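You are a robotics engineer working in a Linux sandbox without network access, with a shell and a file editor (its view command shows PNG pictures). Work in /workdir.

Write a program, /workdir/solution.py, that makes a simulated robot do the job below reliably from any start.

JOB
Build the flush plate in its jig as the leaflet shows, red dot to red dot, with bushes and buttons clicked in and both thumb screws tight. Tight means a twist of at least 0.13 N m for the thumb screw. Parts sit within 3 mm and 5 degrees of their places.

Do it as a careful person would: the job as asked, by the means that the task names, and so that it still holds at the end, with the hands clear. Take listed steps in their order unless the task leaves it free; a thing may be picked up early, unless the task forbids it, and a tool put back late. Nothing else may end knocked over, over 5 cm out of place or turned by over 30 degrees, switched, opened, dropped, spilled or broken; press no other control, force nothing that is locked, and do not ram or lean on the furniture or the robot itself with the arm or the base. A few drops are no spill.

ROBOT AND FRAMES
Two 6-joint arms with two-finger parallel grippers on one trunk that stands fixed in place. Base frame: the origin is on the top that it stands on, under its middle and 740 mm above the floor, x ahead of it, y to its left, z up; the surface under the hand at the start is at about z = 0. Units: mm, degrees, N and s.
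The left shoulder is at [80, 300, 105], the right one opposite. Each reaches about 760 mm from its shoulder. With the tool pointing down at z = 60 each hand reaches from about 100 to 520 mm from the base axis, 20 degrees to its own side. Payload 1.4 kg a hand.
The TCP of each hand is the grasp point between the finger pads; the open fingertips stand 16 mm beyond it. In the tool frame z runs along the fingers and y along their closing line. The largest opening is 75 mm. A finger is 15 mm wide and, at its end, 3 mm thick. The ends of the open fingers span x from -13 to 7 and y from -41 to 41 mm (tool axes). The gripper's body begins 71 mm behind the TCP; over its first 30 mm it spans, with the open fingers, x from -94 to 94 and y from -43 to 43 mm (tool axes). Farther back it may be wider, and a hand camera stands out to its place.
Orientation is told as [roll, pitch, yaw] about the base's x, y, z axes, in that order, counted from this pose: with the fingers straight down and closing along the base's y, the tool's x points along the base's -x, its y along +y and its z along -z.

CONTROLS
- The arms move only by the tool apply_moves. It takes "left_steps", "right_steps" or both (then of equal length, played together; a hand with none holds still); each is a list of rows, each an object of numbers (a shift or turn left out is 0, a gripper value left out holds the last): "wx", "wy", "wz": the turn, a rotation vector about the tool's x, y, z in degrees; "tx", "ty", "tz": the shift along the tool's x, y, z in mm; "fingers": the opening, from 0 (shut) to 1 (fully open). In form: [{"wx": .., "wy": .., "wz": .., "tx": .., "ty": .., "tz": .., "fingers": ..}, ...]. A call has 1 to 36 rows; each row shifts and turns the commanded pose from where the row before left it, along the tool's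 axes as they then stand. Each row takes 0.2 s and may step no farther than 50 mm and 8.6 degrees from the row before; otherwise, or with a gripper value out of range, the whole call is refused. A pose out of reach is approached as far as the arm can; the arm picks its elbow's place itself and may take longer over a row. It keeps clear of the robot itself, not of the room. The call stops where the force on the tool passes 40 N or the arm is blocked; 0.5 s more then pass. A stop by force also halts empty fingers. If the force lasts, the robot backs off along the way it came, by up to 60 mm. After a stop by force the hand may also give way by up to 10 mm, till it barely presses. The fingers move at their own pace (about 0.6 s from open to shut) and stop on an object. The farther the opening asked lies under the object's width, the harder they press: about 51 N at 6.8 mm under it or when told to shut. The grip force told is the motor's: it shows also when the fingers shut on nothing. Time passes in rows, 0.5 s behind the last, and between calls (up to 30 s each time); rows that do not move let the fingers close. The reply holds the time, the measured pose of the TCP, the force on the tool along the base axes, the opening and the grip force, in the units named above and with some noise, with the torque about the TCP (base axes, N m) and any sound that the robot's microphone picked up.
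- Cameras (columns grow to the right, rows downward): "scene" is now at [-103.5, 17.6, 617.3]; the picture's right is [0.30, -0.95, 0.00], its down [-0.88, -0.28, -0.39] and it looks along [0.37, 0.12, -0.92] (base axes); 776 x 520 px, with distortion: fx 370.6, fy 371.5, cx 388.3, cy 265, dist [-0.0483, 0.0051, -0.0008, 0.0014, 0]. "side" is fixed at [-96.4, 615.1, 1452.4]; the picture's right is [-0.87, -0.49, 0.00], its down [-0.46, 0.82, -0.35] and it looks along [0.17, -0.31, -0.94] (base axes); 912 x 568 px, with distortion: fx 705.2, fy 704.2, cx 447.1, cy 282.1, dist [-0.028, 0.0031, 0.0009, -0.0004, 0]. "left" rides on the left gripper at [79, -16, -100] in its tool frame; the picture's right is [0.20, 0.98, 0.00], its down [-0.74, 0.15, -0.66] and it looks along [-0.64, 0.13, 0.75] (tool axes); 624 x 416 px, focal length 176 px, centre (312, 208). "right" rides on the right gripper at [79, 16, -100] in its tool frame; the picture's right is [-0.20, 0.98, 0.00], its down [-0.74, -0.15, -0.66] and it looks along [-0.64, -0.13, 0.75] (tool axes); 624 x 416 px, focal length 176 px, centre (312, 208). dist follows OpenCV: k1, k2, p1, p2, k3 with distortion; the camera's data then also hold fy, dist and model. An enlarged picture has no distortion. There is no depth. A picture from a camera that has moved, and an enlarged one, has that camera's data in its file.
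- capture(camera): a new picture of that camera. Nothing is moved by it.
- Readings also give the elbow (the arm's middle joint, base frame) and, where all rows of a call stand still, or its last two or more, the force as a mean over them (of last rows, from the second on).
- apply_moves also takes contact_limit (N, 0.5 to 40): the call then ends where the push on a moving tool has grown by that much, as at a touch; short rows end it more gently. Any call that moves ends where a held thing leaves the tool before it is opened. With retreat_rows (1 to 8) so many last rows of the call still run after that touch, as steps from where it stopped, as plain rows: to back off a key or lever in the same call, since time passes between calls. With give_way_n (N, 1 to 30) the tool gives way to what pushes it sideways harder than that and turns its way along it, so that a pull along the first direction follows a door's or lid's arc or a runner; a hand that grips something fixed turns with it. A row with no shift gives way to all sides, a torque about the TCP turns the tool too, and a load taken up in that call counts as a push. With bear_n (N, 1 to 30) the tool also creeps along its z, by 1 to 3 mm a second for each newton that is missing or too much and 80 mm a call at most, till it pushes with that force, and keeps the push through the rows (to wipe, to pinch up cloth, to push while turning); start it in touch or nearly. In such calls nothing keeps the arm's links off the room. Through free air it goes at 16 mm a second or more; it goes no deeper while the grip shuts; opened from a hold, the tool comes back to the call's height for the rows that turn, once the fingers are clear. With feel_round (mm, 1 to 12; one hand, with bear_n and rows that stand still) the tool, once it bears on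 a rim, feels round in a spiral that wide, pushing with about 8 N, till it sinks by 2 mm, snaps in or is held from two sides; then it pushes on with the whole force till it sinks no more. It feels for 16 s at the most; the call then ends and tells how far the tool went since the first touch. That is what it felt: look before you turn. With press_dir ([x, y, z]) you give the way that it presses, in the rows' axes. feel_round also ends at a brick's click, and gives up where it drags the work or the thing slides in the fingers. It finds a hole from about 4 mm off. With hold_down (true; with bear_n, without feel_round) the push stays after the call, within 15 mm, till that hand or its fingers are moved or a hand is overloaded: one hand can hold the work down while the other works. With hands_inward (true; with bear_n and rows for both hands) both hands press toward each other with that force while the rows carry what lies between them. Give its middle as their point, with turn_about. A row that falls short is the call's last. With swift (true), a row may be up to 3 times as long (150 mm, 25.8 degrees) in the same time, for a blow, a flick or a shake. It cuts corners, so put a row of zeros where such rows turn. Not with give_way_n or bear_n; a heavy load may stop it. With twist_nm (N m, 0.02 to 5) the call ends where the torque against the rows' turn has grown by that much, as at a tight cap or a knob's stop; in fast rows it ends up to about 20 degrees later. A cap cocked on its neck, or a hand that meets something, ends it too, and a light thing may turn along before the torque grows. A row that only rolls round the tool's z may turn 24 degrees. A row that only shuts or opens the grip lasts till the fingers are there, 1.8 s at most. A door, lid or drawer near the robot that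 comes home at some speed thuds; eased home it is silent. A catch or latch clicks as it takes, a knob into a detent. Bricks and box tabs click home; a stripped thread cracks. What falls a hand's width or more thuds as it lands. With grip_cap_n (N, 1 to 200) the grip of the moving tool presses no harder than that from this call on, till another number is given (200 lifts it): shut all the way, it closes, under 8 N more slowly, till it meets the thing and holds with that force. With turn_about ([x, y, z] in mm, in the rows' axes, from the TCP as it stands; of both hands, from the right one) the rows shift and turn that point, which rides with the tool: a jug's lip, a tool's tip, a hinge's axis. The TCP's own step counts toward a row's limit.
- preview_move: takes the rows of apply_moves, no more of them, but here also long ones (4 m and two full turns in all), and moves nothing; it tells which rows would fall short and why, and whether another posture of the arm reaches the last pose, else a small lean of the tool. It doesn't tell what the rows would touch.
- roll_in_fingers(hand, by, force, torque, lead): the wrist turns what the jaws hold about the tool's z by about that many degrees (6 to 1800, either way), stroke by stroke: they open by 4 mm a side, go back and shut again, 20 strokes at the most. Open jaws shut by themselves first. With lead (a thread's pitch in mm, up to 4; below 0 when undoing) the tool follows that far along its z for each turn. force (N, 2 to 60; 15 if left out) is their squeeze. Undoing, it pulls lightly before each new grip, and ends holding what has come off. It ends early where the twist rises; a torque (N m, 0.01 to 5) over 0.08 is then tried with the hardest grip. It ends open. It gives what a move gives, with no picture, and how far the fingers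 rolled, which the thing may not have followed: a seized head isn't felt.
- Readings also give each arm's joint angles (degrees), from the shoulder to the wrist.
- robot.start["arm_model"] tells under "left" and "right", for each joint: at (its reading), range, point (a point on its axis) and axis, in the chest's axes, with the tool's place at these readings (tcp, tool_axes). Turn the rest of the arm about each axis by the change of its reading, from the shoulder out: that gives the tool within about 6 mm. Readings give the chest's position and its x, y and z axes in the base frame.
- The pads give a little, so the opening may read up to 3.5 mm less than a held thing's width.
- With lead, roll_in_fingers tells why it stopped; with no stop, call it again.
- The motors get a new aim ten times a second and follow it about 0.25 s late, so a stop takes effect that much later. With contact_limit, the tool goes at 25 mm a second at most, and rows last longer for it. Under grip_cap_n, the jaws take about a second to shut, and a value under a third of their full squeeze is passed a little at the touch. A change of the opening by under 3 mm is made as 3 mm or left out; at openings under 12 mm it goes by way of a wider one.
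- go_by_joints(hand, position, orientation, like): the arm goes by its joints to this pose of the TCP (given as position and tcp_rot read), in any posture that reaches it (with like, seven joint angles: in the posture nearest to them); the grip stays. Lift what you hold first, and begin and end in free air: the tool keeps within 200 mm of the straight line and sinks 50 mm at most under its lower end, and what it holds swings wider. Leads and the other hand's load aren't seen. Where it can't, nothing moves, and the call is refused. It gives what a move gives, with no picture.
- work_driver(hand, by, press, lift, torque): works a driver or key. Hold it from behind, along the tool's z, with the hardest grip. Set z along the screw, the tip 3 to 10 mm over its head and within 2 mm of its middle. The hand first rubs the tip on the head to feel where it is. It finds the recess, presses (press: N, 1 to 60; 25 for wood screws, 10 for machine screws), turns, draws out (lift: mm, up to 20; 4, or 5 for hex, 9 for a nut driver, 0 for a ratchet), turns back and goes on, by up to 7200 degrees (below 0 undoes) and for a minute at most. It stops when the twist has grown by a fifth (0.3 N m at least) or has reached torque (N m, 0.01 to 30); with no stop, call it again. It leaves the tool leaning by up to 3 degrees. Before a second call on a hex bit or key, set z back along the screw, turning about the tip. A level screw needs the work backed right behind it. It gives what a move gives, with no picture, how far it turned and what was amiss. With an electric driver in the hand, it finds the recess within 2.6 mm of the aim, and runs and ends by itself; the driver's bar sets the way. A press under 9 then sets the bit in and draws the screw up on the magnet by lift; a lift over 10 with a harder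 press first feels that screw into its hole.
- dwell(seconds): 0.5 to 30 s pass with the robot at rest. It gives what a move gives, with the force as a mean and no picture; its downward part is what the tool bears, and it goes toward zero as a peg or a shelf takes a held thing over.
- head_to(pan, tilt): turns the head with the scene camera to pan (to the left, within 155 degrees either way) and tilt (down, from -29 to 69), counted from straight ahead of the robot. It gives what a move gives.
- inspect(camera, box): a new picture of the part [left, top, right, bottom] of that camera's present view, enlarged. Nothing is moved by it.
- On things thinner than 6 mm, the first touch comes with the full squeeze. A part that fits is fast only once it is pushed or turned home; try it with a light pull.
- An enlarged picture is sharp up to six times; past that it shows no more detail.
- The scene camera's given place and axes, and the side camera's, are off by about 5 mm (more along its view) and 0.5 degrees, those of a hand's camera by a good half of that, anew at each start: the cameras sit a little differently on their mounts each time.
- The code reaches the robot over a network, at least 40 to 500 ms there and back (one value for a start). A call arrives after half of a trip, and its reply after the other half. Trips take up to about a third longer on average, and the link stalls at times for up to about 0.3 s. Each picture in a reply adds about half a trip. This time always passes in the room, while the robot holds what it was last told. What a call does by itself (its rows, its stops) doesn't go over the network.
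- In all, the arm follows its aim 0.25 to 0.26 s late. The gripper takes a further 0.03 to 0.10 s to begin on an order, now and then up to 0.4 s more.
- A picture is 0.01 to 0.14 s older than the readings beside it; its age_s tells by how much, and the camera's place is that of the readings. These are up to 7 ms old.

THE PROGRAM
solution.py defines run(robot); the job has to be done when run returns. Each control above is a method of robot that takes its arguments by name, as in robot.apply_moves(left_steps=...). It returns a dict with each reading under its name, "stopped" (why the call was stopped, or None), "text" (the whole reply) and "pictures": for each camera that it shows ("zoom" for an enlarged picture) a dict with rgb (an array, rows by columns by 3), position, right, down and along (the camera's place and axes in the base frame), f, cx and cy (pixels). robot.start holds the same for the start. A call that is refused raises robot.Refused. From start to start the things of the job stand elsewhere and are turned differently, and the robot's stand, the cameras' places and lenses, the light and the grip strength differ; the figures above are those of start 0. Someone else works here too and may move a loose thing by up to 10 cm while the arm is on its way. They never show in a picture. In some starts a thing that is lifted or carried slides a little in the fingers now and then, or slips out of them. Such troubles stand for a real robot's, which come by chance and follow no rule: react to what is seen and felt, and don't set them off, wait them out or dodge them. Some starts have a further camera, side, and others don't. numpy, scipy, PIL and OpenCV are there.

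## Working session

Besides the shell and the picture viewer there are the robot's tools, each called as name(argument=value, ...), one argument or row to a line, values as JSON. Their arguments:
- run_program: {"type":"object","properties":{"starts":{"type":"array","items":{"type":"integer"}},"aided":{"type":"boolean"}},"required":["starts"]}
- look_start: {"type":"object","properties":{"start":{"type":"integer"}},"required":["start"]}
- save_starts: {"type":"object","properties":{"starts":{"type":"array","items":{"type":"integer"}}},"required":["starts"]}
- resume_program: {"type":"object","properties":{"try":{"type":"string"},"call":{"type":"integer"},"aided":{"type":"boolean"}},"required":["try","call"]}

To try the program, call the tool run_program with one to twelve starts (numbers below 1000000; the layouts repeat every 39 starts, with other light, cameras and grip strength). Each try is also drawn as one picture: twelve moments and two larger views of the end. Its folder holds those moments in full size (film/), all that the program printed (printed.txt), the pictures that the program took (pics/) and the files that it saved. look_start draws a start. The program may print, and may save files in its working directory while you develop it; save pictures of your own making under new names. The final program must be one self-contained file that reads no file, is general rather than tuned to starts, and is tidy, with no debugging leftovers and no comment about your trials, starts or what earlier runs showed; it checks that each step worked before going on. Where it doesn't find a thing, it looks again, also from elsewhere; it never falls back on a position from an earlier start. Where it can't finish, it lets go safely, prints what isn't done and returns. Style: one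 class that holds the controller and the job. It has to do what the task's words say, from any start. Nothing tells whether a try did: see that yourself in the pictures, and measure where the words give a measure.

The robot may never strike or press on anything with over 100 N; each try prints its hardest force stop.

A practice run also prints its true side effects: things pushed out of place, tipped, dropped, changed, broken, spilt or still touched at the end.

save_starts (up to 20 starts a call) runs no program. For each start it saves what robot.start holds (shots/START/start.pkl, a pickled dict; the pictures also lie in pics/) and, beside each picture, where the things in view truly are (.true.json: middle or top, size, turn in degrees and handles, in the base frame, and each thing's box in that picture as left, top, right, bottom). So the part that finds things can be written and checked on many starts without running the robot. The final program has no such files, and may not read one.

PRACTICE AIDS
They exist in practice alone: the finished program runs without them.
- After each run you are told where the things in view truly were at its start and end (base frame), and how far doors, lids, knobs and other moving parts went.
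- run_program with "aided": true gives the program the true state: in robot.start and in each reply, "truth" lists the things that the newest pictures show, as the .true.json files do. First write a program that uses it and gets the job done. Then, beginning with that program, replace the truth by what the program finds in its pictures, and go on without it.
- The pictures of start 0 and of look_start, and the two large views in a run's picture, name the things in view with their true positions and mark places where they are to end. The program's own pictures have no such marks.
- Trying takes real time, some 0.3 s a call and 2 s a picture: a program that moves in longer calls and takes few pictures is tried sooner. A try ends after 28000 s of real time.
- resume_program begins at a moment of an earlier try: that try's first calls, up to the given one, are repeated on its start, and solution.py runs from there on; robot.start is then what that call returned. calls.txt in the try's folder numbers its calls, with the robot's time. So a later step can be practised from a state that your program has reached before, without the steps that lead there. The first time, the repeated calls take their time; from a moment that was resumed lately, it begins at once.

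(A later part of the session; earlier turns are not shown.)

```bash
cd /workdir && cat src/e_class.py
```

```text
class Builder:
    """The controller and the job. Whatever goes wrong in a step raises RuntimeError, and is tried again."""

    def __init__(self, robot):
        self.robot, self.reply = robot, robot.start
        names = ["jig", "rack"] + [name for stage in LEAFLET for name, _, _ in stage]
        self.things = [SimpleNamespace(name=name, kind=KINDS[name], T=None, hand=None, base=None, built=False,
                                       block=n, width=0.0, tried={hand: [] for hand in HANDS})
                       for n, name in enumerate(names)]
        self.jig, self.rack, self.frame, self.plate = map(self.first, ("jig", "rack", "frame", "plate"))
        self.stages = [[SimpleNamespace(name=name, base=self.first(base), place=place, thing=None, fast=False)
                        for name, base, place in stage] for stage in LEAFLET]
        self.surveyed, self.reviewed = False, True
        # The filter has six numbers for each thing, for each camera's mount, for each arm's
        # lasting joint offsets and for the slack in its joints.
        doubts = {thing.block: (0,) * 6 for thing in self.things}
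        doubts["guess"] = (0,) * 6
        doubts["mount", "scene"] = (4, 4, 6, 0.5, 0.5, 0.5)
        for hand in HANDS:
            doubts["mount", hand] = (2.5, 2.5, 2.5, 0.25, 0.25, 0.25)
            doubts["offset", hand] = (1.8, 1.5, 1.5, 2.2, 2.2, 3.0)
            doubts["slack", hand] = SLACK
        self.blocks = {key: slice(6 * n, 6 * n + 6) for n, key in enumerate(doubts)}
        self.P = np.diag(np.concatenate(list(doubts.values())) ** 2)
        self.offset = {hand: np.zeros(6) for hand in HANDS}
        self.slack = {hand: np.zeros(6) for hand in HANDS}
        self.lead = {hand: np.zeros(6) for hand in HANDS}
        self.mount = {camera: np.eye(4) for camera in (*HANDS, "scene")}
        self.casts = {camera: colour_cast(robot.start["pictures"][camera]["rgb"]) for camera in self.mount}
        self.lenses = {camera: view_of(robot.start["pictures"][camera], camera, self.casts[camera])
                       for camera in self.mount}
        self.brackets = {hand: inv(self.reading(hand)) @ self.lenses[hand].given for hand in HANDS}
        self.last_seen_at = {hand: self.joints(hand) for hand in HANDS}
        self.rest = dict(self.last_seen_at)
        self.calibrated, self.clicked, self.suspects = set(), False, []
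        self.bodies = {hand: body_points(hand) for hand in HANDS}
        self.green = np.zeros((len(ROOM_Y), len(ROOM_X)), bool)
        self.not_green = self.green.copy()
        self.searched = np.zeros(self.green.shape, np.float32)
        self.table = self.walls = self.room = self.ahead = self.heights = None
        self.random = np.random.default_rng(1)

    # Where the robot and the things are

    def reading(self, hand):
        roll, pitch, yaw = self.reply[hand + "_tcp_rot"]
        return shift(*self.reply[hand + "_position"]) @ about(Z, yaw) @ about(Y, pitch) @ about(X, roll) @ DOWN

    def error(self, hand):
        return self.offset[hand] + self.slack[hand]

    def joints(self, hand):
        return joints_for(hand, self.reading(hand)) + self.error(hand)

    def tool(self, hand):
        return frames_of(hand, self.joints(hand))[6]

    def opening(self, hand):
        return self.reply[hand + "_grip_width"]

    def where(self, thing):
        return self.tool(thing.hand) @ thing.T if thing.hand else thing.T

    def middle(self, thing):
        return carry(self.where(thing), [thing.kind.model.middle])[0]

    def first(self, name):
        return next(thing for thing in self.things if thing.name == name)

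    def known(self):
        return [thing for thing in self.things if thing.T is not None]

    def missing(self, name):
        return [thing for thing in self.things if thing.name == name and thing.T is None]

    def held(self, hand):
        return next((thing for thing in self.things if thing.hand == hand), None)

    def eye(self, view):
        if view.camera == "scene":
            return view.given @ self.mount["scene"]
        return self.tool(view.camera) @ self.brackets[view.camera] @ self.mount[view.camera]

    def assume(self, thing, T, doubt, hand=None, base=None):
        """Starts a thing's estimate afresh, in the frame of the hand that holds it or the base that bears it."""
        thing.T, thing.hand, thing.base = base.T @ T if base else T, hand, base
        block, back = self.blocks[thing.block], np.kron(np.eye(2), T[:3, :3].T)
        tie = np.zeros((6, len(self.P)))
        if base:
            tie[:, self.blocks[base.block]] = adjoint(inv(T))
        self.P[block] = tie @ self.P
        self.P[:, block] = self.P @ tie.T
        self.P[block, block] += back @ np.diag(np.square(doubt)) @ back.T

    def loosen(self, thing, doubt):
        """Allows for a thing having shifted, together with what it bears."""
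        spread, back = np.zeros((len(self.P), 6)), np.kron(np.eye(2), thing.T[:3, :3].T)
        for other in self.known():
            if other is thing or other.base is thing:
                spread[self.blocks[other.block]] = adjoint(inv(other.T) @ thing.T) @ back * doubt
        self.P = self.P + spread @ spread.T

    # Looking and listening

    def hear(self, reply):
        self.clicked |= "snap" in reply.get("heard", "")
        return reply

    def look(self, camera, centre=None, radius=0.0):
        """Takes a picture: the whole view, or a ball about the centre enlarged."""
        if centre is None:
            picture = self.hear(self.robot.capture(camera=camera))["pictures"][camera]
        else:
            lens = self.lenses[camera]
            lens.eye = self.eye(lens)
            pixels = np.clip(project(lens, capsule(centre, centre, radius)), 0, lens.size)
            share = np.clip((np.ptp(pixels, axis=0) / lens.size).max(), 1 / 6, 1)
            corner = np.clip((pixels.min(0) + pixels.max(0) - share * lens.size) / 2, 0, (1 - share) * lens.size)
            part = np.r_[corner, corner + share * lens.size].round().tolist()
            picture = self.hear(self.robot.inspect(camera=camera, box=part))["pictures"]["zoom"]
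        view = view_of(picture, camera, self.casts[camera])
        if centre is None:
            self.lenses[camera] = view
        for hand in HANDS:
            self.forget_slack(hand)
        view.eye = self.eye(view)
        return view

    def forget_slack(self, hand):
        """The farther an arm has moved since its last picture, the less is known of its slack."""
        joints, block = self.joints(hand), self.blocks["slack", hand]
        kept = 0.97 * np.exp(-np.abs(joints - self.last_seen_at[hand]).max() / 25)
        self.last_seen_at[hand] = joints
        self.slack[hand] = kept * self.slack[hand]
        self.P[block] *= kept
        self.P[:, block] *= kept
        self.P[block, block] += (1 - kept ** 2) * np.diag(np.square(SLACK))

    def robot_solids(self, camera):
        solids = [capsule(MAST[0], 0.8 * MAST[1], 36), lathe([(56, 0), (56, 35)], sides=12)]
        for hand in HANDS:
            arm, fingers = arm_solids(hand, self.joints(hand)), fingers_of(self.opening(hand))
            if hand != camera:
                fingers = [np.vstack([capsule(p, p, 10) for p in np.vstack(fingers[n::2])]) for n in (0, 1)]
            solids += [carry(self.tool(hand), solid) for solid in fingers]
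            solids += arm[:3] if hand == camera else arm
        return solids

    def blockers(self, view, thing, T):
        """The hulls that may hide a part of the thing, if it is at T."""
        centre, reach = carry(T, [thing.kind.model.middle])[0], thing.kind.model.radius

        def in_line(corners):
            middle = corners.mean(0)
            return from_segment(middle, view.eye[:3, 3], centre) < reach + norm(corners - middle, axis=1).max()

        hulls = [planes_of(solid) - (0, 0, 0, 0.8) for solid in self.robot_solids(view.camera) if in_line(solid)]
        for other in self.known():
            if other is not thing:
                place, model = self.where(other), other.kind.model
                hulls += [hull @ inv(place) + (0, 0, 0, 0.4) for solid, hull in zip(model.solids, model.hulls)
                          if in_line(carry(place, solid))]
        return hulls

    def covered(self, view, above, skip=None):
        """The pixels that show the robot, or a known thing that stands higher than above."""
        solids = self.robot_solids(view.camera)
        for thing in self.known():
            if thing is not skip:
                solids += [s for s in (carry(self.where(thing), s) for s in thing.kind.model.solids)
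                           if s[:, Z].max() > above]
        mask = np.zeros(view.size[::-1], np.uint8)
        for solid in solids:
            paint(mask, view, solid, 2)
        return mask > 0

    def match(self, view, thing, reach=5.0):
        """Fits a thing to a picture within what the filter allows, and changes nothing."""
        view.eye, T = self.eye(view), self.where(thing)
        H = np.zeros((6, len(self.P)))
        H[:, self.blocks[thing.block]] = np.eye(6)
        H[:, self.blocks["mount", view.camera]] = -adjoint(inv(T) @ view.eye)
        for hand in HANDS:
            swings = swings_of(frames_of(hand, self.joints(hand)), T) * ((hand == thing.hand) - (hand == view.camera))
            H[:, self.blocks["offset", hand]] = H[:, self.blocks["slack", hand]] = swings
        noise = np.square(PICTURE_NOISE) * (norm(T[:3, 3] - view.eye[:3, 3]) / 150) ** np.repeat((2, 0), 3)
        fit = fit_edges(view, thing.kind.model, T, H @ self.P @ H.T + np.diag(noise),
                        self.blockers(view, thing, T), reach)
        fit.gain = self.P @ H.T @ inv(fit.basis)
        return fit

    def learn(self, fit):
        change = fit.gain @ fit.x
        self.P = self.P - fit.gain @ (np.eye(6) - fit.covariance) @ fit.gain.T
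        for thing in self.known():
            thing.T = thing.T @ from_twist(change[self.blocks[thing.block]])
        for camera in self.mount:
            self.mount[camera] = self.mount[camera] @ from_twist(change[self.blocks["mount", camera]])
        for hand in HANDS:
            self.offset[hand] = self.offset[hand] + change[self.blocks["offset", hand]]
            self.slack[hand] = self.slack[hand] + change[self.blocks["slack", hand]]

    def observe(self, view, thing, reach=5.0):
        """Updates the filter if the picture shows the thing about where it should be."""
        fit = self.match(view, thing, reach)
        if thing.hand:
            steady = self.P
            self.loosen(thing, SLIP)
            slid = self.match(view, thing, 8)
            fit, self.P = (slid, self.P) if slid.support > fit.support + 0.08 or fit.x @ fit.x > 40 else (fit, steady)
        if fit.support < thing.kind.support - 0.12 * (thing.built or bool(thing.hand)) or fit.x @ fit.x > 60:
            return False
        self.learn(fit)
        return True

    def take_bearings(self, hand, reach=5.0):
        view = self.look(hand)
        marks = [thing for thing in self.known() if thing.name in ("jig", "rack") or thing.built]
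        view.marks = [self.observe(view, thing, reach) for thing in marks
                      if thing.kind.model.radius > 100 and norm(self.middle(thing) - view.eye[:3, 3]) < 600]
        return view

    def calibrate(self, hand):
        """Finds the camera's place from the fingers, and the joints' offsets from the jig and the rack."""
        marks = [thing for thing in (self.jig, self.rack) if thing.T is not None]
        if not marks:
            raise RuntimeError("neither the jig nor the rack has been found")
        mark = min(marks, key=lambda thing: norm(self.middle(thing) - BASE[hand]))
        seen = 0
        for roll in (0, 65, -65, 30, -30, 90, -90):
            self.travel(hand, self.viewpoint(hand, self.middle(mark), roll), FULL_OPENING)
            if roll == 0:
                self.sight_fingers(hand)
            seen += any(self.take_bearings(hand, 20).marks)
            if seen == 3:
                self.calibrated.add(hand)
                return
        raise RuntimeError(f"the {hand} camera does not find the jig")

    def sight_fingers(self, hand):
        model = model_of(fingers_of(self.opening(hand))[:6], step=1.5)
        model.edges = model.edges[(np.abs(model.edges[:, 5]) > 0.05) | (model.edges[:, Z] > 10)]
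        view, T = self.look(hand, self.tool(hand)[:3, 3], 42), self.tool(hand)
        H = np.zeros((6, len(self.P)))
        H[:, self.blocks["mount", hand]] = -adjoint(inv(T) @ view.eye)
        fit = fit_edges(view, model, T, H @ self.P @ H.T + np.diag(np.square(PICTURE_NOISE)), (), 5)
        fit.gain = self.P @ H.T @ inv(fit.basis)
        if fit.support > 0.55:
            self.learn(fit)

    # Finding things

    def chart(self, view):
        """Maps the table, the distance from the walls, and the room left by these and by the leaflet."""
        pixels = project(view, level_grid(ROOM_X, ROOM_Y, 0))
        in_view = sample(~self.covered(view, 0), pixels) > 0.99
        green = sample(coloured(view, "table"), pixels) > 0.5
        self.green |= in_view & green
        self.not_green |= in_view & ~green
        patches = cv2.morphologyEx(np.uint8(self.green), cv2.MORPH_OPEN, disc(20))
        _, labels, stats, _ = cv2.connectedComponentsWithStats(patches)
        corners = cv2.boxPoints(cv2.minAreaRect(cv2.findNonZero(patches * (stats[labels, 4] > 600))))
        self.table, free = np.zeros((2, *patches.shape), np.uint8)
        fill(self.table, corners, 1)
        for a, b in zip(corners, np.roll(corners, 1, 0)):
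            outward = (a + b) / 2 - corners.mean(0)
            if outward[X] < -0.3 * norm(outward):
                fill(free, np.vstack([corners, corners + 2 * outward]), 1)
        solid = np.uint8(self.not_green & (patches == 0))
        for thing in self.known():
            fill(solid, (carry(self.where(thing), thing.kind.model.corners)[:, :2] - CORNER) / CELL, 0, 4)
        tall = cv2.morphologyEx(solid, cv2.MORPH_OPEN, disc(190))
        for _ in range(6):
            tall = cv2.dilate(tall, disc(20)) & solid
        free |= self.table
        self.walls, self.room = (CELL * cv2.distanceTransform(mask, cv2.DIST_L2, 5)
                                 for mask in (free, free & ~(tall & cv2.erode(self.table, disc(70)))))
        across = min(corners[1] - corners[0], corners[2] - corners[1], key=norm)
        self.ahead = np.r_[across, 0] / norm(across) * np.sign(across[X])

    def hints(self, view, names):
        """Places on the table where something of these kinds' colour and size shows, likeliest first."""
        size, colour = min(KINDS[name].model.radius for name in names), KINDS[names[0]].colour
        cell = 2 if size < 30 else CELL
        grid = level_grid(np.arange(ROOM_X[0], ROOM_X[-1], cell), np.arange(ROOM_Y[0], ROOM_Y[-1], cell), 8)
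        explained = np.uint8(self.covered(view, np.inf))
        for thing in self.known():
            solids = thing.kind.model.solids if thing.kind.colour == colour else []
            if colour == "grey" and thing is self.jig:
                solids = [lathe([(7, JIG_TOP)], x) for x in (-148.5, 148.5)] + thing.kind.model.solids[1:]
            for solid in solids:
                paint(explained, view, carry(self.where(thing), solid), 3)
        seen = sample(coloured(view, colour) & (explained == 0), project(view, grid))
        if size < 30:
            _, labels, stats, _ = cv2.connectedComponentsWithStats(np.uint8(seen > 0.5))
            large = np.uint8((stats[labels, 2:4].max(-1) * cell > 75) & (labels > 0))
            seen[cv2.dilate(large, np.ones((5, 5))) > 0] = 0
        blob = cv2.GaussianBlur(seen, (0, 0), 0.3 * size / cell)
        tops = blob == cv2.dilate(blob, np.ones((int(1.5 * size / cell) | 1,) * 2))
        tops &= (blob > (0.2 if size < 30 else 0.4)) & self.in_range(view, grid)
        tops &= (read_map(cv2.erode(self.table, disc(30)), grid, CELL) > 0) & (read_map(self.room, grid, CELL) > 15)
        return list(grid[tops][np.argsort(-blob[tops])])

    @staticmethod
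    def in_range(view, points):
        """Which points a camera sees steeply enough."""
        return norm(points[..., :2] - view.eye[:2, 3], axis=-1) < 1.8 * view.eye[Z, 3]

    def supports(self, view, hint):
        """The points, one for each surface, that a part seen at the hint could stand on."""
        self.map_heights(*[thing for thing in self.things if thing.kind.model.radius < 100])
        ray = view.eye[:3, 3] - hint
        found = []
        for level in (0, JIG_TOP, JIG_TOP + FLOOR, RACK_TOP, JIG_TOP + 16 + PLATE_TOP):
            point = hint + ray * (level + 8 - hint[Z]) / ray[Z]
            if (np.abs(read_map(self.heights[1], capsule(point, point, 9)) - level) < 2).any():
                found.append(point)
        return found or [hint]

    def recognise(self, view, hint, names):
        """The name and pose of whatever fits the picture best at the hint, if anything fits."""
        best, found, likeness = 0.0, (None, None), 0.0
        for point, name in product(self.supports(view, hint), names):
            kind, level = KINDS[name], point[Z] - 8
            if level > 0 and kind.model.radius > 100:
                continue
            evidence = np.where(self.covered(view, level + 3), 0, 2 * coloured(view, kind.colour) - 1)
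            rests = shift(z=level) @ rests_of(kind, 6 if kind.model.radius > 100 else 10, kind.hangs and level > 0)
            for score, T in match_outline(view, evidence, kind, rests, point):
                likeness = max(likeness, score)
                guess = SimpleNamespace(kind=kind, block="guess")
                self.assume(guess, T, resting(kind))
                fit = self.match(view, guess, 2 + kind.model.radius / 25)
                merit = (fit.support + score) / 2 * min(1, fit.seen + 0.5) - 0.35 * self.lacks_dot(view, kind, fit.T)
                if merit - kind.merit > best:
                    best, found = merit - kind.merit, (name, T @ from_twist((fit.gain @ fit.x)[self.blocks["guess"]]))
        if not best and view.camera == "scene":
            self.suspects.append((likeness, names, hint))
        return found

    @staticmethod
    def lacks_dot(view, kind, T):
        """From 0, if the kind has no red dot or it shows where it should, to 1."""
        if kind.dot is None:
            return 0.0
        tones = sample(view.tone, project(view, carry(T, lathe([(2, kind.dot[Z])], *kind.dot[:2], 8)))[None])[0]
        return np.clip((0.85 - (tones[:, 1] / (tones[:, 0] + 12)).max()) / 0.3, 0, 1)

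    def search(self, view, groups=LOOKALIKES):
        """Looks closely at whatever in a wide view could be a missing thing."""
        for names in groups:
            size, tried = max(KINDS[name].model.radius for name in names), []
            while any(map(self.missing, names)) and len(tried) < 8:
                view.eye = self.eye(view)
                hints = [hint for hint in self.hints(view, names) if all(norm(hint - old) > 15 for old in tried)]
                if not hints:
                    break
                tried.append(hints[0])
                close = self.look(view.camera, hints[0], 1.5 * size + 10) if size < 100 else view
                name, T = self.recognise(close, hints[0], names)
                twins = [thing for thing in self.known() if thing.name == name
                         and norm(self.middle(thing) - carry(T, [thing.kind.model.middle])[0]) < 16]
                for thing in (twins or self.missing(name))[:1]:
                    if thing.built or thing.hand:
                        continue
                    self.assume(thing, T, resting(thing.kind))
                    if size >= 100:
                        close = self.look(view.camera, self.middle(thing), thing.kind.model.radius + 10)
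                    if not self.observe(close, thing):
                        thing.T = None
                    elif thing is self.rack:
                        for spring, (x, y) in zip(self.missing("spring"), RACK_PEGS):
                            self.assume(spring, shift(x, y, RACK_TOP), resting(spring.kind, 1, 0.1), base=thing)
        grid = level_grid(ROOM_X, ROOM_Y, 0)
        self.searched += sample(~self.covered(view, 0), project(view, grid)) * self.in_range(view, grid)

    def scan(self, groups=LOOKALIKES):
        """Searches with the head's camera."""
        for pan in (0, 50, -50):
            self.reply = self.robot.head_to(pan=pan, tilt=58)
            view = self.look("scene")
            self.chart(view)
            for mark in (self.jig, self.rack):
                if mark.T is not None:
                    self.observe(view, mark)
            self.search(view, groups)

    def explore(self, anywhere):
        """Searches with a hand's camera where the head saw something unclear, or has seen least."""
        self.map_heights()
        grid = level_grid(ROOM_X, ROOM_Y, 0)
        bare = (read_map(self.heights[10], grid) == 0) & (self.table > 0) & (self.room > 40) & (reach_to(grid) < 700)
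        point = grid.reshape(-1, 3)[cv2.GaussianBlur(bare * np.exp(-2 * self.searched), (0, 0), 40 / CELL).argmax()]
        suspects = [entry for entry in self.suspects if any(map(self.missing, entry[1]))]
        if suspects and not anywhere:
            point = max(suspects, key=lambda entry: entry[0])[2]
        self.suspects = [entry for entry in suspects if norm(entry[2] - point) > 60]
        self.searched[norm(grid - point, axis=-1) < 60] += 1
        hand = nearer_hand(point)
        self.make_ready(hand)
        self.travel(hand, self.viewpoint(hand, point), FULL_OPENING)
        self.search(self.take_bearings(hand))
```

```bash
cd /workdir && cat src/f_move.py
```

```text
    # Planning

    def map_heights(self, *skipped):
        """Height maps of the robot's feet and the things at rest, widened by several margins."""
        solids = [lathe([(50, 0), (50, 30)], sides=12)]
        solids += [solid for hand in HANDS for solid in arm_solids(hand, FOLDED)[:2]]
        solids += [carry(thing.T, solid) for thing in self.known() for solid in thing.kind.model.solids
                   if not thing.hand and all(thing is not other for other in skipped)]
        self.heights = {margin: np.zeros(np.multiply(self.green.shape, CELL), np.uint8) for margin in (1, 3, 10, 20)}
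        for solid in sorted(solids, key=lambda solid: solid[:, Z].max()):
            for margin, grid in self.heights.items():
                fill(grid, solid[:, :2] - CORNER, max(0, round(solid[:, Z].max())), margin)

    def headroom(self, points, margin):
        return (points[..., Z] - read_map(self.heights[margin], points)).min(-1)

    def hand_points(self, hand, opening):
        """Points that cover the hand and what it holds, in the tool's frame."""
        thing = self.held(hand)
        load = [carry(thing.T, thing.kind.model.edges[::7, :3])] if thing else []
        return np.vstack([finger_points(opening)[::2], self.bodies[hand], *load])

    def clearance(self, hand, joints, other_joints):
        """How far an arm keeps from the robot itself, from the other arm and from tall things."""
        frames, other = frames_of(hand, joints - self.offset[hand]), OTHER[hand]
        centres, radii = balls_of(hand, frames)
        others, sizes = balls_of(other, frames_of(other, other_joints - self.offset[other]))
        apart = (norm(centres[..., None, :] - others, axis=-1) - sizes).min(-1) - 12
        room = read_map(self.room, centres - LEAFLET_LEAN * centres[..., Z:] * self.ahead, CELL)
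        beside = np.minimum(apart, np.minimum(room, read_map(self.walls, centres, CELL)) - 4) - radii
        return np.minimum(beside.min(-1), own_clearance(frames, centres, radii))

    def spare(self, hand, joints):
        """How many degrees a posture keeps from the joints' ends."""
        read = joints - self.offset[hand]
        return np.nan_to_num(np.minimum(read - LIMITS[:, 0], LIMITS[:, 1] - read).min(-1), nan=-99)

    def rate(self, hand, poses, opening, rise, leeway=0):
        """A cost for each tool pose; infinite where it cannot be reached, or left by rising straight.

        A leeway of up to 1 gives up the margins.
        """
        cost = np.full(len(poses), np.inf)
        joints = joints_for(hand, np.stack([poses, shift(z=rise) @ poses]))
        spare = self.spare(hand, joints).min(0)
        live = np.flatnonzero(spare > 2 - 3 * leeway)
        if len(live) == 0:
            return cost
        raised = joints_for(hand, shift(z=HOVER) @ poses[live])
        postures = np.stack([joints[0, live], np.where(np.isnan(raised), joints[1, live], raised)])
        clear = self.clearance(hand, postures, self.rest[OTHER[hand]]).min(0)
        fingers, body = carry(poses[live], finger_points(opening)), carry(poses[live], self.bodies[hand])
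        tight, easy, over = self.headroom(fingers, 1), self.headroom(fingers, 3), self.headroom(body, 10)
        roomy = self.headroom(carry(poses[live], finger_points(opening + 6)[::2]), 3)
        tilt, lean = 1 + poses[live, Z, Z], np.abs(poses[live, Z, Y])
        total = (2 * np.exp((2 - spare[live]) / 4) + 3 * np.exp((30 - joints[0, live, 2]) / 15) + 2 * tilt + 8 * lean
                 + 3 * np.exp((5 - np.maximum(clear, -5)) / 8) + np.exp(1 - np.maximum(tight, -1))
                 + 2 * (easy < 0.5) + 1.2 * (roomy < 0.5) + np.exp((5 - np.maximum(over, -5)) / 8))
        free = (clear > 5 - 4 * leeway) & (tight > 0.8 - 1.5 * leeway) & (over > 5 - 8 * leeway)
        cost[live] = np.where(free, total, np.inf)
        return cost

    def rate_grasps(self, hand, kind, T, rise, leeway, wanted=True):
        """The cost of each of a kind's grasps, by spin, for a part at T."""
        poses = T @ kind.spins[:, None] @ kind.grasps
        cost = np.full(poses.shape[:2], np.inf)
        level = (poses[..., Z, Z] < -0.5) & (np.abs(poses[..., Z, Y]) < 0.3) & wanted
        for width in np.unique(kind.widths):
            some = level & (kind.widths == width)
            cost[some] = self.rate(hand, poses[some], min(width + 7 - 3 * leeway, FULL_OPENING), rise, leeway)
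        return cost

    def rise_for(self, thing):
        """How far a thing has to go straight up to be free of its surroundings."""
        points = carry(thing.T, thing.kind.model.corners)
        self.map_heights(thing)
        return max(6.0, 3 - self.headroom(points, 1))

    def resting_places(self, thing, hands):
        """Free places on the table, in every attitude, that are handy for these arms.

        Each is the pose to let go in and the pose that the thing then takes: a
        round part that is let go leaning on its rim falls on its side.
        """
        spots = level_grid(ROOM_X[::6], ROOM_Y[::6], 0).reshape(-1, 3)
        handy = sum(((norm(spots - BASE[hand] * (1, 1, 0), axis=1) - 300) / 120) ** 2 for hand in hands) / len(hands)
        handy += norm(spots - self.middle(thing), axis=1) / 800 + 0.2 * self.random.random(len(spots))
        inside = cv2.erode(self.table, disc(50)) & (self.room > 50)
        spots = spots[np.argsort(handy)[:400]]
        places = []
        for rest in rests_of(thing.kind, 30):
            corners = carry(rest, thing.kind.model.corners)
            points = np.vstack([corners[::3], carry(rest, thing.kind.model.edges[::4, :3])]) + spots[:, None]
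            margin = 10 if thing.kind.model.radius > 100 else 20
            free = (read_map(self.heights[margin], points) == 0) & (read_map(inside, points, CELL) > 0)
            chosen = []
            for spot in spots[free.all(1)]:
                if len(chosen) < 3 and all(norm(spot - other) > 90 for other in chosen):
                    chosen.append(spot)
            drops = [rest]
            if abs(rest[Z, Z]) < 0.5 and self.where(thing)[Z, Z] < -0.5:
                drops = [set_down(thing.kind.model, rest @ about(Y, lean)) for lean in (10, 20)]
            places += [(n, shift(*spot) @ drop, shift(*spot) @ rest) for n, spot in enumerate(chosen) for drop in drops]
        return [place[1:] for place in sorted(places, key=lambda entry: entry[0])]

    def plan(self, thing, goal, leeway):
        """The hand and grasp to take a thing with, and a place to put it on the way if one grasp will not do."""
        kind, rise = thing.kind, self.rise_for(thing)
        puts = {hand: np.min([early / (kind.early + 1) + self.rate_grasps(hand, kind, shift(z=early) @ goal,
                                                                         kind.entry + 4 - early, 0).min(0)
                              for early in {0, kind.early / 2, kind.early}], 0) for hand in HANDS}
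        self.map_heights()
        poses, picks = thing.T @ kind.spins[:, None] @ kind.grasps, {}
        for hand in HANDS:
            picks[hand] = self.rate_grasps(hand, kind, thing.T, rise, leeway) + kind.costs + self.effort(hand, poses)
            for tried in thing.tried[hand]:
                picks[hand] += 2 * np.exp((poses[..., :3, :3] * tried[:3, :3]).sum((-2, -1)) - 3)

        def leg(hand, arrival, stop, rest):
            cost = picks[hand] + arrival
            spin, grasp = np.unravel_index(cost.argmin(), cost.shape)
            return SimpleNamespace(cost=cost.min() + rest, thing=thing, hand=hand, rise=rise, stop=stop,
                                   grasp=kind.spins[spin] @ kind.grasps[grasp], width=kind.widths[grasp])

        best = min((leg(hand, puts[hand], None, 0) for hand in HANDS), key=lambda plan: plan.cost)
        self.map_heights(thing)
        for first, second in product(HANDS, repeat=2):
            least = picks[first].min() + (puts[second] + kind.costs).min() + DETOUR + 1
            places = self.resting_places(thing, {first, second}) if least < best.cost else []
            for drop, place in places:
                if least + 1 > best.cost:
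                    break
                arrival = self.rate_grasps(first, kind, shift(z=1.5) @ drop, 6, leeway, np.isfinite(picks[first].min(0)))
                if (picks[first] + arrival.min(0)).min() < np.inf:
                    again = self.rate_grasps(second, kind, place, 6, 0, np.isfinite(puts[second])).min(0)
                    rest = min((again + kind.costs + puts[second]).min(), 15 - 8 * min(place[Z, Z], 0)) + DETOUR
                    best = min(best, leg(first, arrival.min(0), (drop, place), rest), key=lambda plan: plan.cost)
        return best

    def awkwardness(self, points, floor):
        """How badly a thing can be picked up from each of several places, given by points that cover it."""
        middles = points.mean(-2)
        near = np.minimum(reach_to(middles), norm(middles[..., :2], axis=-1) + 20)
        cost = (np.maximum(reach_to(middles) - 450, 0) / 25 + np.maximum(170 - near, 0) / 15
                + np.maximum(130 - read_map(self.room, middles, CELL), 0) / 20
                + sum(3 * (read_map(self.heights[margin], points) > floor + 2).mean(-1) for margin in (10, 20)))
        return np.where((read_map(cv2.erode(self.table, disc(50)), points, CELL) > 0).all(-1), cost, np.inf)

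    def plan_shove(self, thing):
        """A hand, and the poses that its shut fingers go between to push a thing to a handier place."""
        points = carry(thing.T, thing.kind.model.edges[::3, :3])
        middle, floor = points.mean(0), max(0.0, round(points[:, Z].min() - 1))
        ways, steps = (self.jig.T @ about(Z, np.arange(0, 360, 5)))[:, :3, X], np.arange(0, 121, 10)
        moves = ways[:, None, None] * steps[:, None, None]
        self.map_heights()
        with_it = self.heights
        self.map_heights(thing)
        without = self.heights
        core = middle + (points - middle) * (1 - 4 / thing.kind.model.radius)
        hits = (read_map(without[1], core + moves) > floor + 2).mean(-1)
        gains = np.where(np.maximum.accumulate(hits, 1) <= hits[:, :1] + 0.05,
                         self.awkwardness(points + moves, floor) + steps / 100, np.inf)
        gains[:, :2] = np.inf
        turns = np.array([about(Z, heading) @ DOWN @ about(Y, tilt) @ about(X, lean) for heading, tilt, lean
                          in product(range(0, 360, 15), range(-50, 51, 10), range(-60, 61, 12))])
        turns = turns[turns[:, Z, Z] < -0.45] @ shift(z=-FINGER_TIP)
        turns = shift(*middle[:2], floor + 3.5 - carry(turns, finger_points(0))[..., Z].min(1)) @ turns
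        best = SimpleNamespace(cost=np.inf, thing=thing)
        for n, hand in product(np.argsort(gains.min(1)), HANDS):
            if gains[n].min() + 1 > best.cost or norm(middle - BASE[hand]) > 760:
                continue
            self.heights, whim = with_it, 0.5 * self.random.random()
            behind = read_map(with_it[3], middle - np.outer(np.arange(150), ways[n])) <= floor + 2
            for back in behind.argmax() + np.array([6, 14, 24]):
                starts = shift(*-back * ways[n]) @ turns
                cost = self.rate(hand, starts, 0, 20, 0.7)
                if cost.min() < np.inf:
                    break
            self.heights, starts, cost = without, starts[cost < np.inf], cost[cost < np.inf]
            touch = (read_map(with_it[1], middle + np.outer(np.arange(150) - back + 4, ways[n])) > floor + 2).argmax()
            for step, gain in zip(steps, gains[n]):
                ends = shift(*(touch + step) * ways[n]) @ starts
                cost = np.maximum(cost, self.rate(hand, ends, 0, 6, 0.7))
                if not np.isfinite(cost).any():
                    break
                k = cost.argmin()
                if gain + whim + 0.3 * cost[k] < best.cost:
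                    best = SimpleNamespace(cost=gain + whim + 0.3 * cost[k], thing=thing, hand=hand,
                                           start=starts[k], end=ends[k])
        return best

    def effort(self, hand, poses):
        """A small cost for how far the joints have to go."""
        return np.nan_to_num(np.abs(joints_for(hand, poses) - self.joints(hand)).max(-1)) / 300

    def stair(self, hand, T, low, high):
        """Postures that rise over a tool pose: straight if the arm can, else leaning outward."""
        heights = np.linspace(low, high, int(abs(high - low) / 6) + 2)[:, None]
        swing = np.degrees(np.arctan2(*(T[:2, 3] - BASE[hand][:2])[::-1]))
        leans = about(Z, swing) @ about(Y, -np.arange(0, 50, 1.0)) @ about(Z, -swing)
        joints = joints_for(hand, shift(*T[:2, 3], T[Z, 3] + heights) @ leans @ shift(*-T[:3, 3]) @ T)
        spare = np.minimum(self.spare(hand, joints), 1.5)
        if spare.max(1).min() < -6:
            raise RuntimeError("the arm cannot get there")
        return list(joints[np.arange(len(joints)), spare.argmax(1)])

    def safe_height(self, hand, T, least):
        """How far over a tool pose the hand can travel."""
        self.map_heights()
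        opening = self.opening(hand) if self.held(hand) else FULL_OPENING
        return min(max(least, 14 - self.headroom(carry(T, self.hand_points(hand, opening)), 20)), 110)

    def viewpoint(self, hand, point, roll=0.0):
        """A clear posture from which the hand's camera has a good view of the point."""
        swing = np.degrees(np.arctan2(*(point - BASE[hand])[1::-1]))
        joints = np.array([(swing + aside, lean, bend, pitch + 180 - lean - bend, 0, roll) for aside, lean, bend, pitch
                           in product(range(-45, 46, 15), range(-45, 61, 15), range(40, 151, 10), range(-50, 11, 10))])
        joints = joints[self.spare(hand, joints) > 4]
        frames = frames_of(hand, joints)
        eyes = frames[6] @ self.brackets[hand]
        ray = point - eyes[:, :3, 3]
        distance = norm(ray, axis=1)
        ahead = (ray * eyes[:, :3, Z]).sum(1) / distance + 0.4 * (ray * eyes[:, :3, Y]).sum(1) / -distance
        cost = np.abs(distance - 240) / 200 + ray[:, Z] / distance - 2 * ahead
        cost[(frames[6][:, Z, 3] < 115) | (self.clearance(hand, joints, self.joints(OTHER[hand])) < 20)] = np.inf
        if cost.min() == np.inf:
            raise RuntimeError(f"the {hand} arm finds no place to look from")
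        return joints[cost.argmin()]

    # Moving

    def follow(self, hand, waypoints, opening=None, pace=1.0, **options):
        """Moves through the postures; returns why it was stopped, if it was.

        The command leads each joint by its friction, in the way that it moves.
        """
        corners = np.array([self.joints(hand), *waypoints]) - self.error(hand)
        path = np.vstack([np.linspace(a, b, int(np.abs(b - a).max()) + 2) for a, b in zip(corners, corners[1:])])
        poses = frames_of(hand, path)[6]
        steps = inv(poses[:-1]) @ poses[1:]
        turns = np.degrees(Rotation.from_matrix(steps[:, :3, :3]).magnitude())
        rows = norm(steps[:, :3, 3], axis=1) / 42, turns / 7.8, np.abs(np.diff(path, axis=0)).max(1) / 8
        along = np.r_[0, np.cumsum(np.max(rows, 0))] / pace
        count = int(along[-1]) + (3 if along[-1] > 1 else 1)
        speed = np.minimum(np.minimum(np.arange(count), np.arange(count)[::-1]) * 0.34 + 0.33, 1)
        marks = np.r_[0, np.cumsum(speed)] / speed.sum() * along[-1]
        path = np.stack([np.interp(marks, along, column) for column in path.T], 1)
        leads = [self.lead[hand]]
        for step in np.diff(path, axis=0):
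            leads.append(np.clip(leads[-1] + 3 * step, -DRAG, DRAG))
        poses = frames_of(hand, path + leads)[6]
        stopped = self.send(hand, [to_twist(step) for step in inv(poses[:-1]) @ poses[1:]], opening, **options)
        self.lead[hand] = 0 * DRAG if stopped else path[-1] + leads[-1] - joints_for(hand, self.reading(hand))
        return stopped

    def send(self, hand, twists, opening=None, **options):
        rows = []
        for twist in twists:
            parts = int(max(norm(twist[:3]) / 49.5, norm(twist[3:]) / 8.55)) + 1
            rows += [dict(zip(("tx", "ty", "tz", "wx", "wy", "wz"), (twist / parts).tolist())) for _ in range(parts)]
        if opening is not None:
            rows[0]["fingers"] = float(min(opening / FULL_OPENING, 1))
        for first in range(0, len(rows), 36):
            self.reply = self.hear(self.robot.apply_moves(**{hand + "_steps": rows[first:first + 36]}, **options))
            if self.reply["stopped"]:
                break
        return self.reply["stopped"]

    def grip(self, hand, opening, **options):
        self.send(hand, [np.zeros(6)], opening, **options)

    def move(self, hand, waypoints, opening=None, pace=1.0):
        """Moves through free air, and makes sure that the hand has arrived."""
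        stopped = self.follow(hand, waypoints, opening, pace)
        self.lead[hand] = np.clip(self.lead[hand], -DRAG, DRAG)
        miss = norm(self.tool(hand)[:3, 3] - frames_of(hand, waypoints[-1])[6][:3, 3])
        if stopped or miss > 20:
            raise RuntimeError(stopped or f"the {hand} arm falls short")

    def settle(self, hand, T, within=1.0):
        """Nudges the tool against the joints' friction until it stands at T."""
        for _ in range(4):
            miss = to_twist(inv(self.tool(hand)) @ T)
            if norm(miss[:3]) < within and norm(miss[3:]) < within:
                return
            self.move(hand, self.stair(hand, T, 0, 0)[:1])
        if norm(self.tool(hand)[:3, 3] - T[:3, 3]) > within + 3:
            raise RuntimeError(f"something holds the {hand} hand back")

    def shortfall(self, hand, corners, points):
        """By how much a path through these postures comes too near to anything."""
        path = np.vstack([np.linspace(a, b, int(np.abs(b - a).max() / 3) + 2) for a, b in zip(corners, corners[1:])])
        gaps = np.stack([self.clearance(hand, path, self.joints(OTHER[hand])) - 4,
                         self.headroom(carry(frames_of(hand, path)[6], points), 20) - 4])
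        gone = np.r_[0, np.cumsum(np.abs(np.diff(path, axis=0)).max(1))]
        wanted = np.minimum(gaps[:, :1] + 0.3 * gone, gaps[:, -1:] + 0.3 * (gone[-1] - gone))
        lack = np.maximum(np.minimum(wanted - 2, 8) - gaps, 0)
        return lack.max() + lack.mean()

    def travel(self, hand, goal, opening=None):
        """Goes from one posture in free air to another, by a detour if need be."""
        self.map_heights()
        start, vias = self.joints(hand), np.zeros((0, 6))
        points = self.hand_points(hand, opening or self.opening(hand))
        least = self.shortfall(hand, [start, goal], points)
        for n in range(500):
            if least <= 0:
                break
            if n < 80 or len(vias) == 0:
                other = start + np.sort(self.random.random(1 + n % 3))[:, None] * (goal - start)
                raised = self.random.uniform((-50, 60, 50, -20), (20, 135, 80, 20), (len(other), 4))
                other[:, 1:5] += min(1, 0.2 + n / 30) * self.random.random((len(other), 1)) * (raised - other[:, 1:5])
                other[:, [0, 5]] += self.random.normal(size=(len(other), 2)) * (n / 6, n / 2)
            else:
                other = vias + self.random.normal(size=vias.shape) * 12 * (self.random.random(vias.shape) < 0.4)
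            other = np.clip(other, LIMITS[:, 0] + 6, LIMITS[:, 1] - 6)
            shortfall = self.shortfall(hand, [start, *other, goal], points)
            if shortfall < least:
                vias, least = other, shortfall
        if least > 8:
            raise RuntimeError(f"the {hand} arm finds no clear path")
        self.move(hand, [*vias, goal], opening)

    def withdraw(self, hand, least=45.0):
        """Rises to where the hand can travel."""
        T = self.tool(hand)
        self.move(hand, self.stair(hand, T, 0, self.safe_height(hand, T, least)), pace=0.6)

    def folded(self, hand, outward):
        """The clear, high posture that points nearest to so many degrees outward; upright if there is room."""
        joints = np.array([FOLDED + (SIDE[hand] * swing, up, -up, 0, 0, 0)
                           for swing, up in product(range(-70, 101, 5), (35, 24, 12, 0))])
        lack = np.maximum(25 - self.clearance(hand, joints, FOLDED), 0)
        return joints[np.argmin(np.abs(SIDE[hand] * joints[:, 0] - outward) - 0.5 * joints[:, 1] + 5 * lack)]

    def park(self, hand):
        if np.abs(self.joints(hand) - self.rest[hand]).max() > 8:
            self.travel(hand, self.rest[hand])
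```

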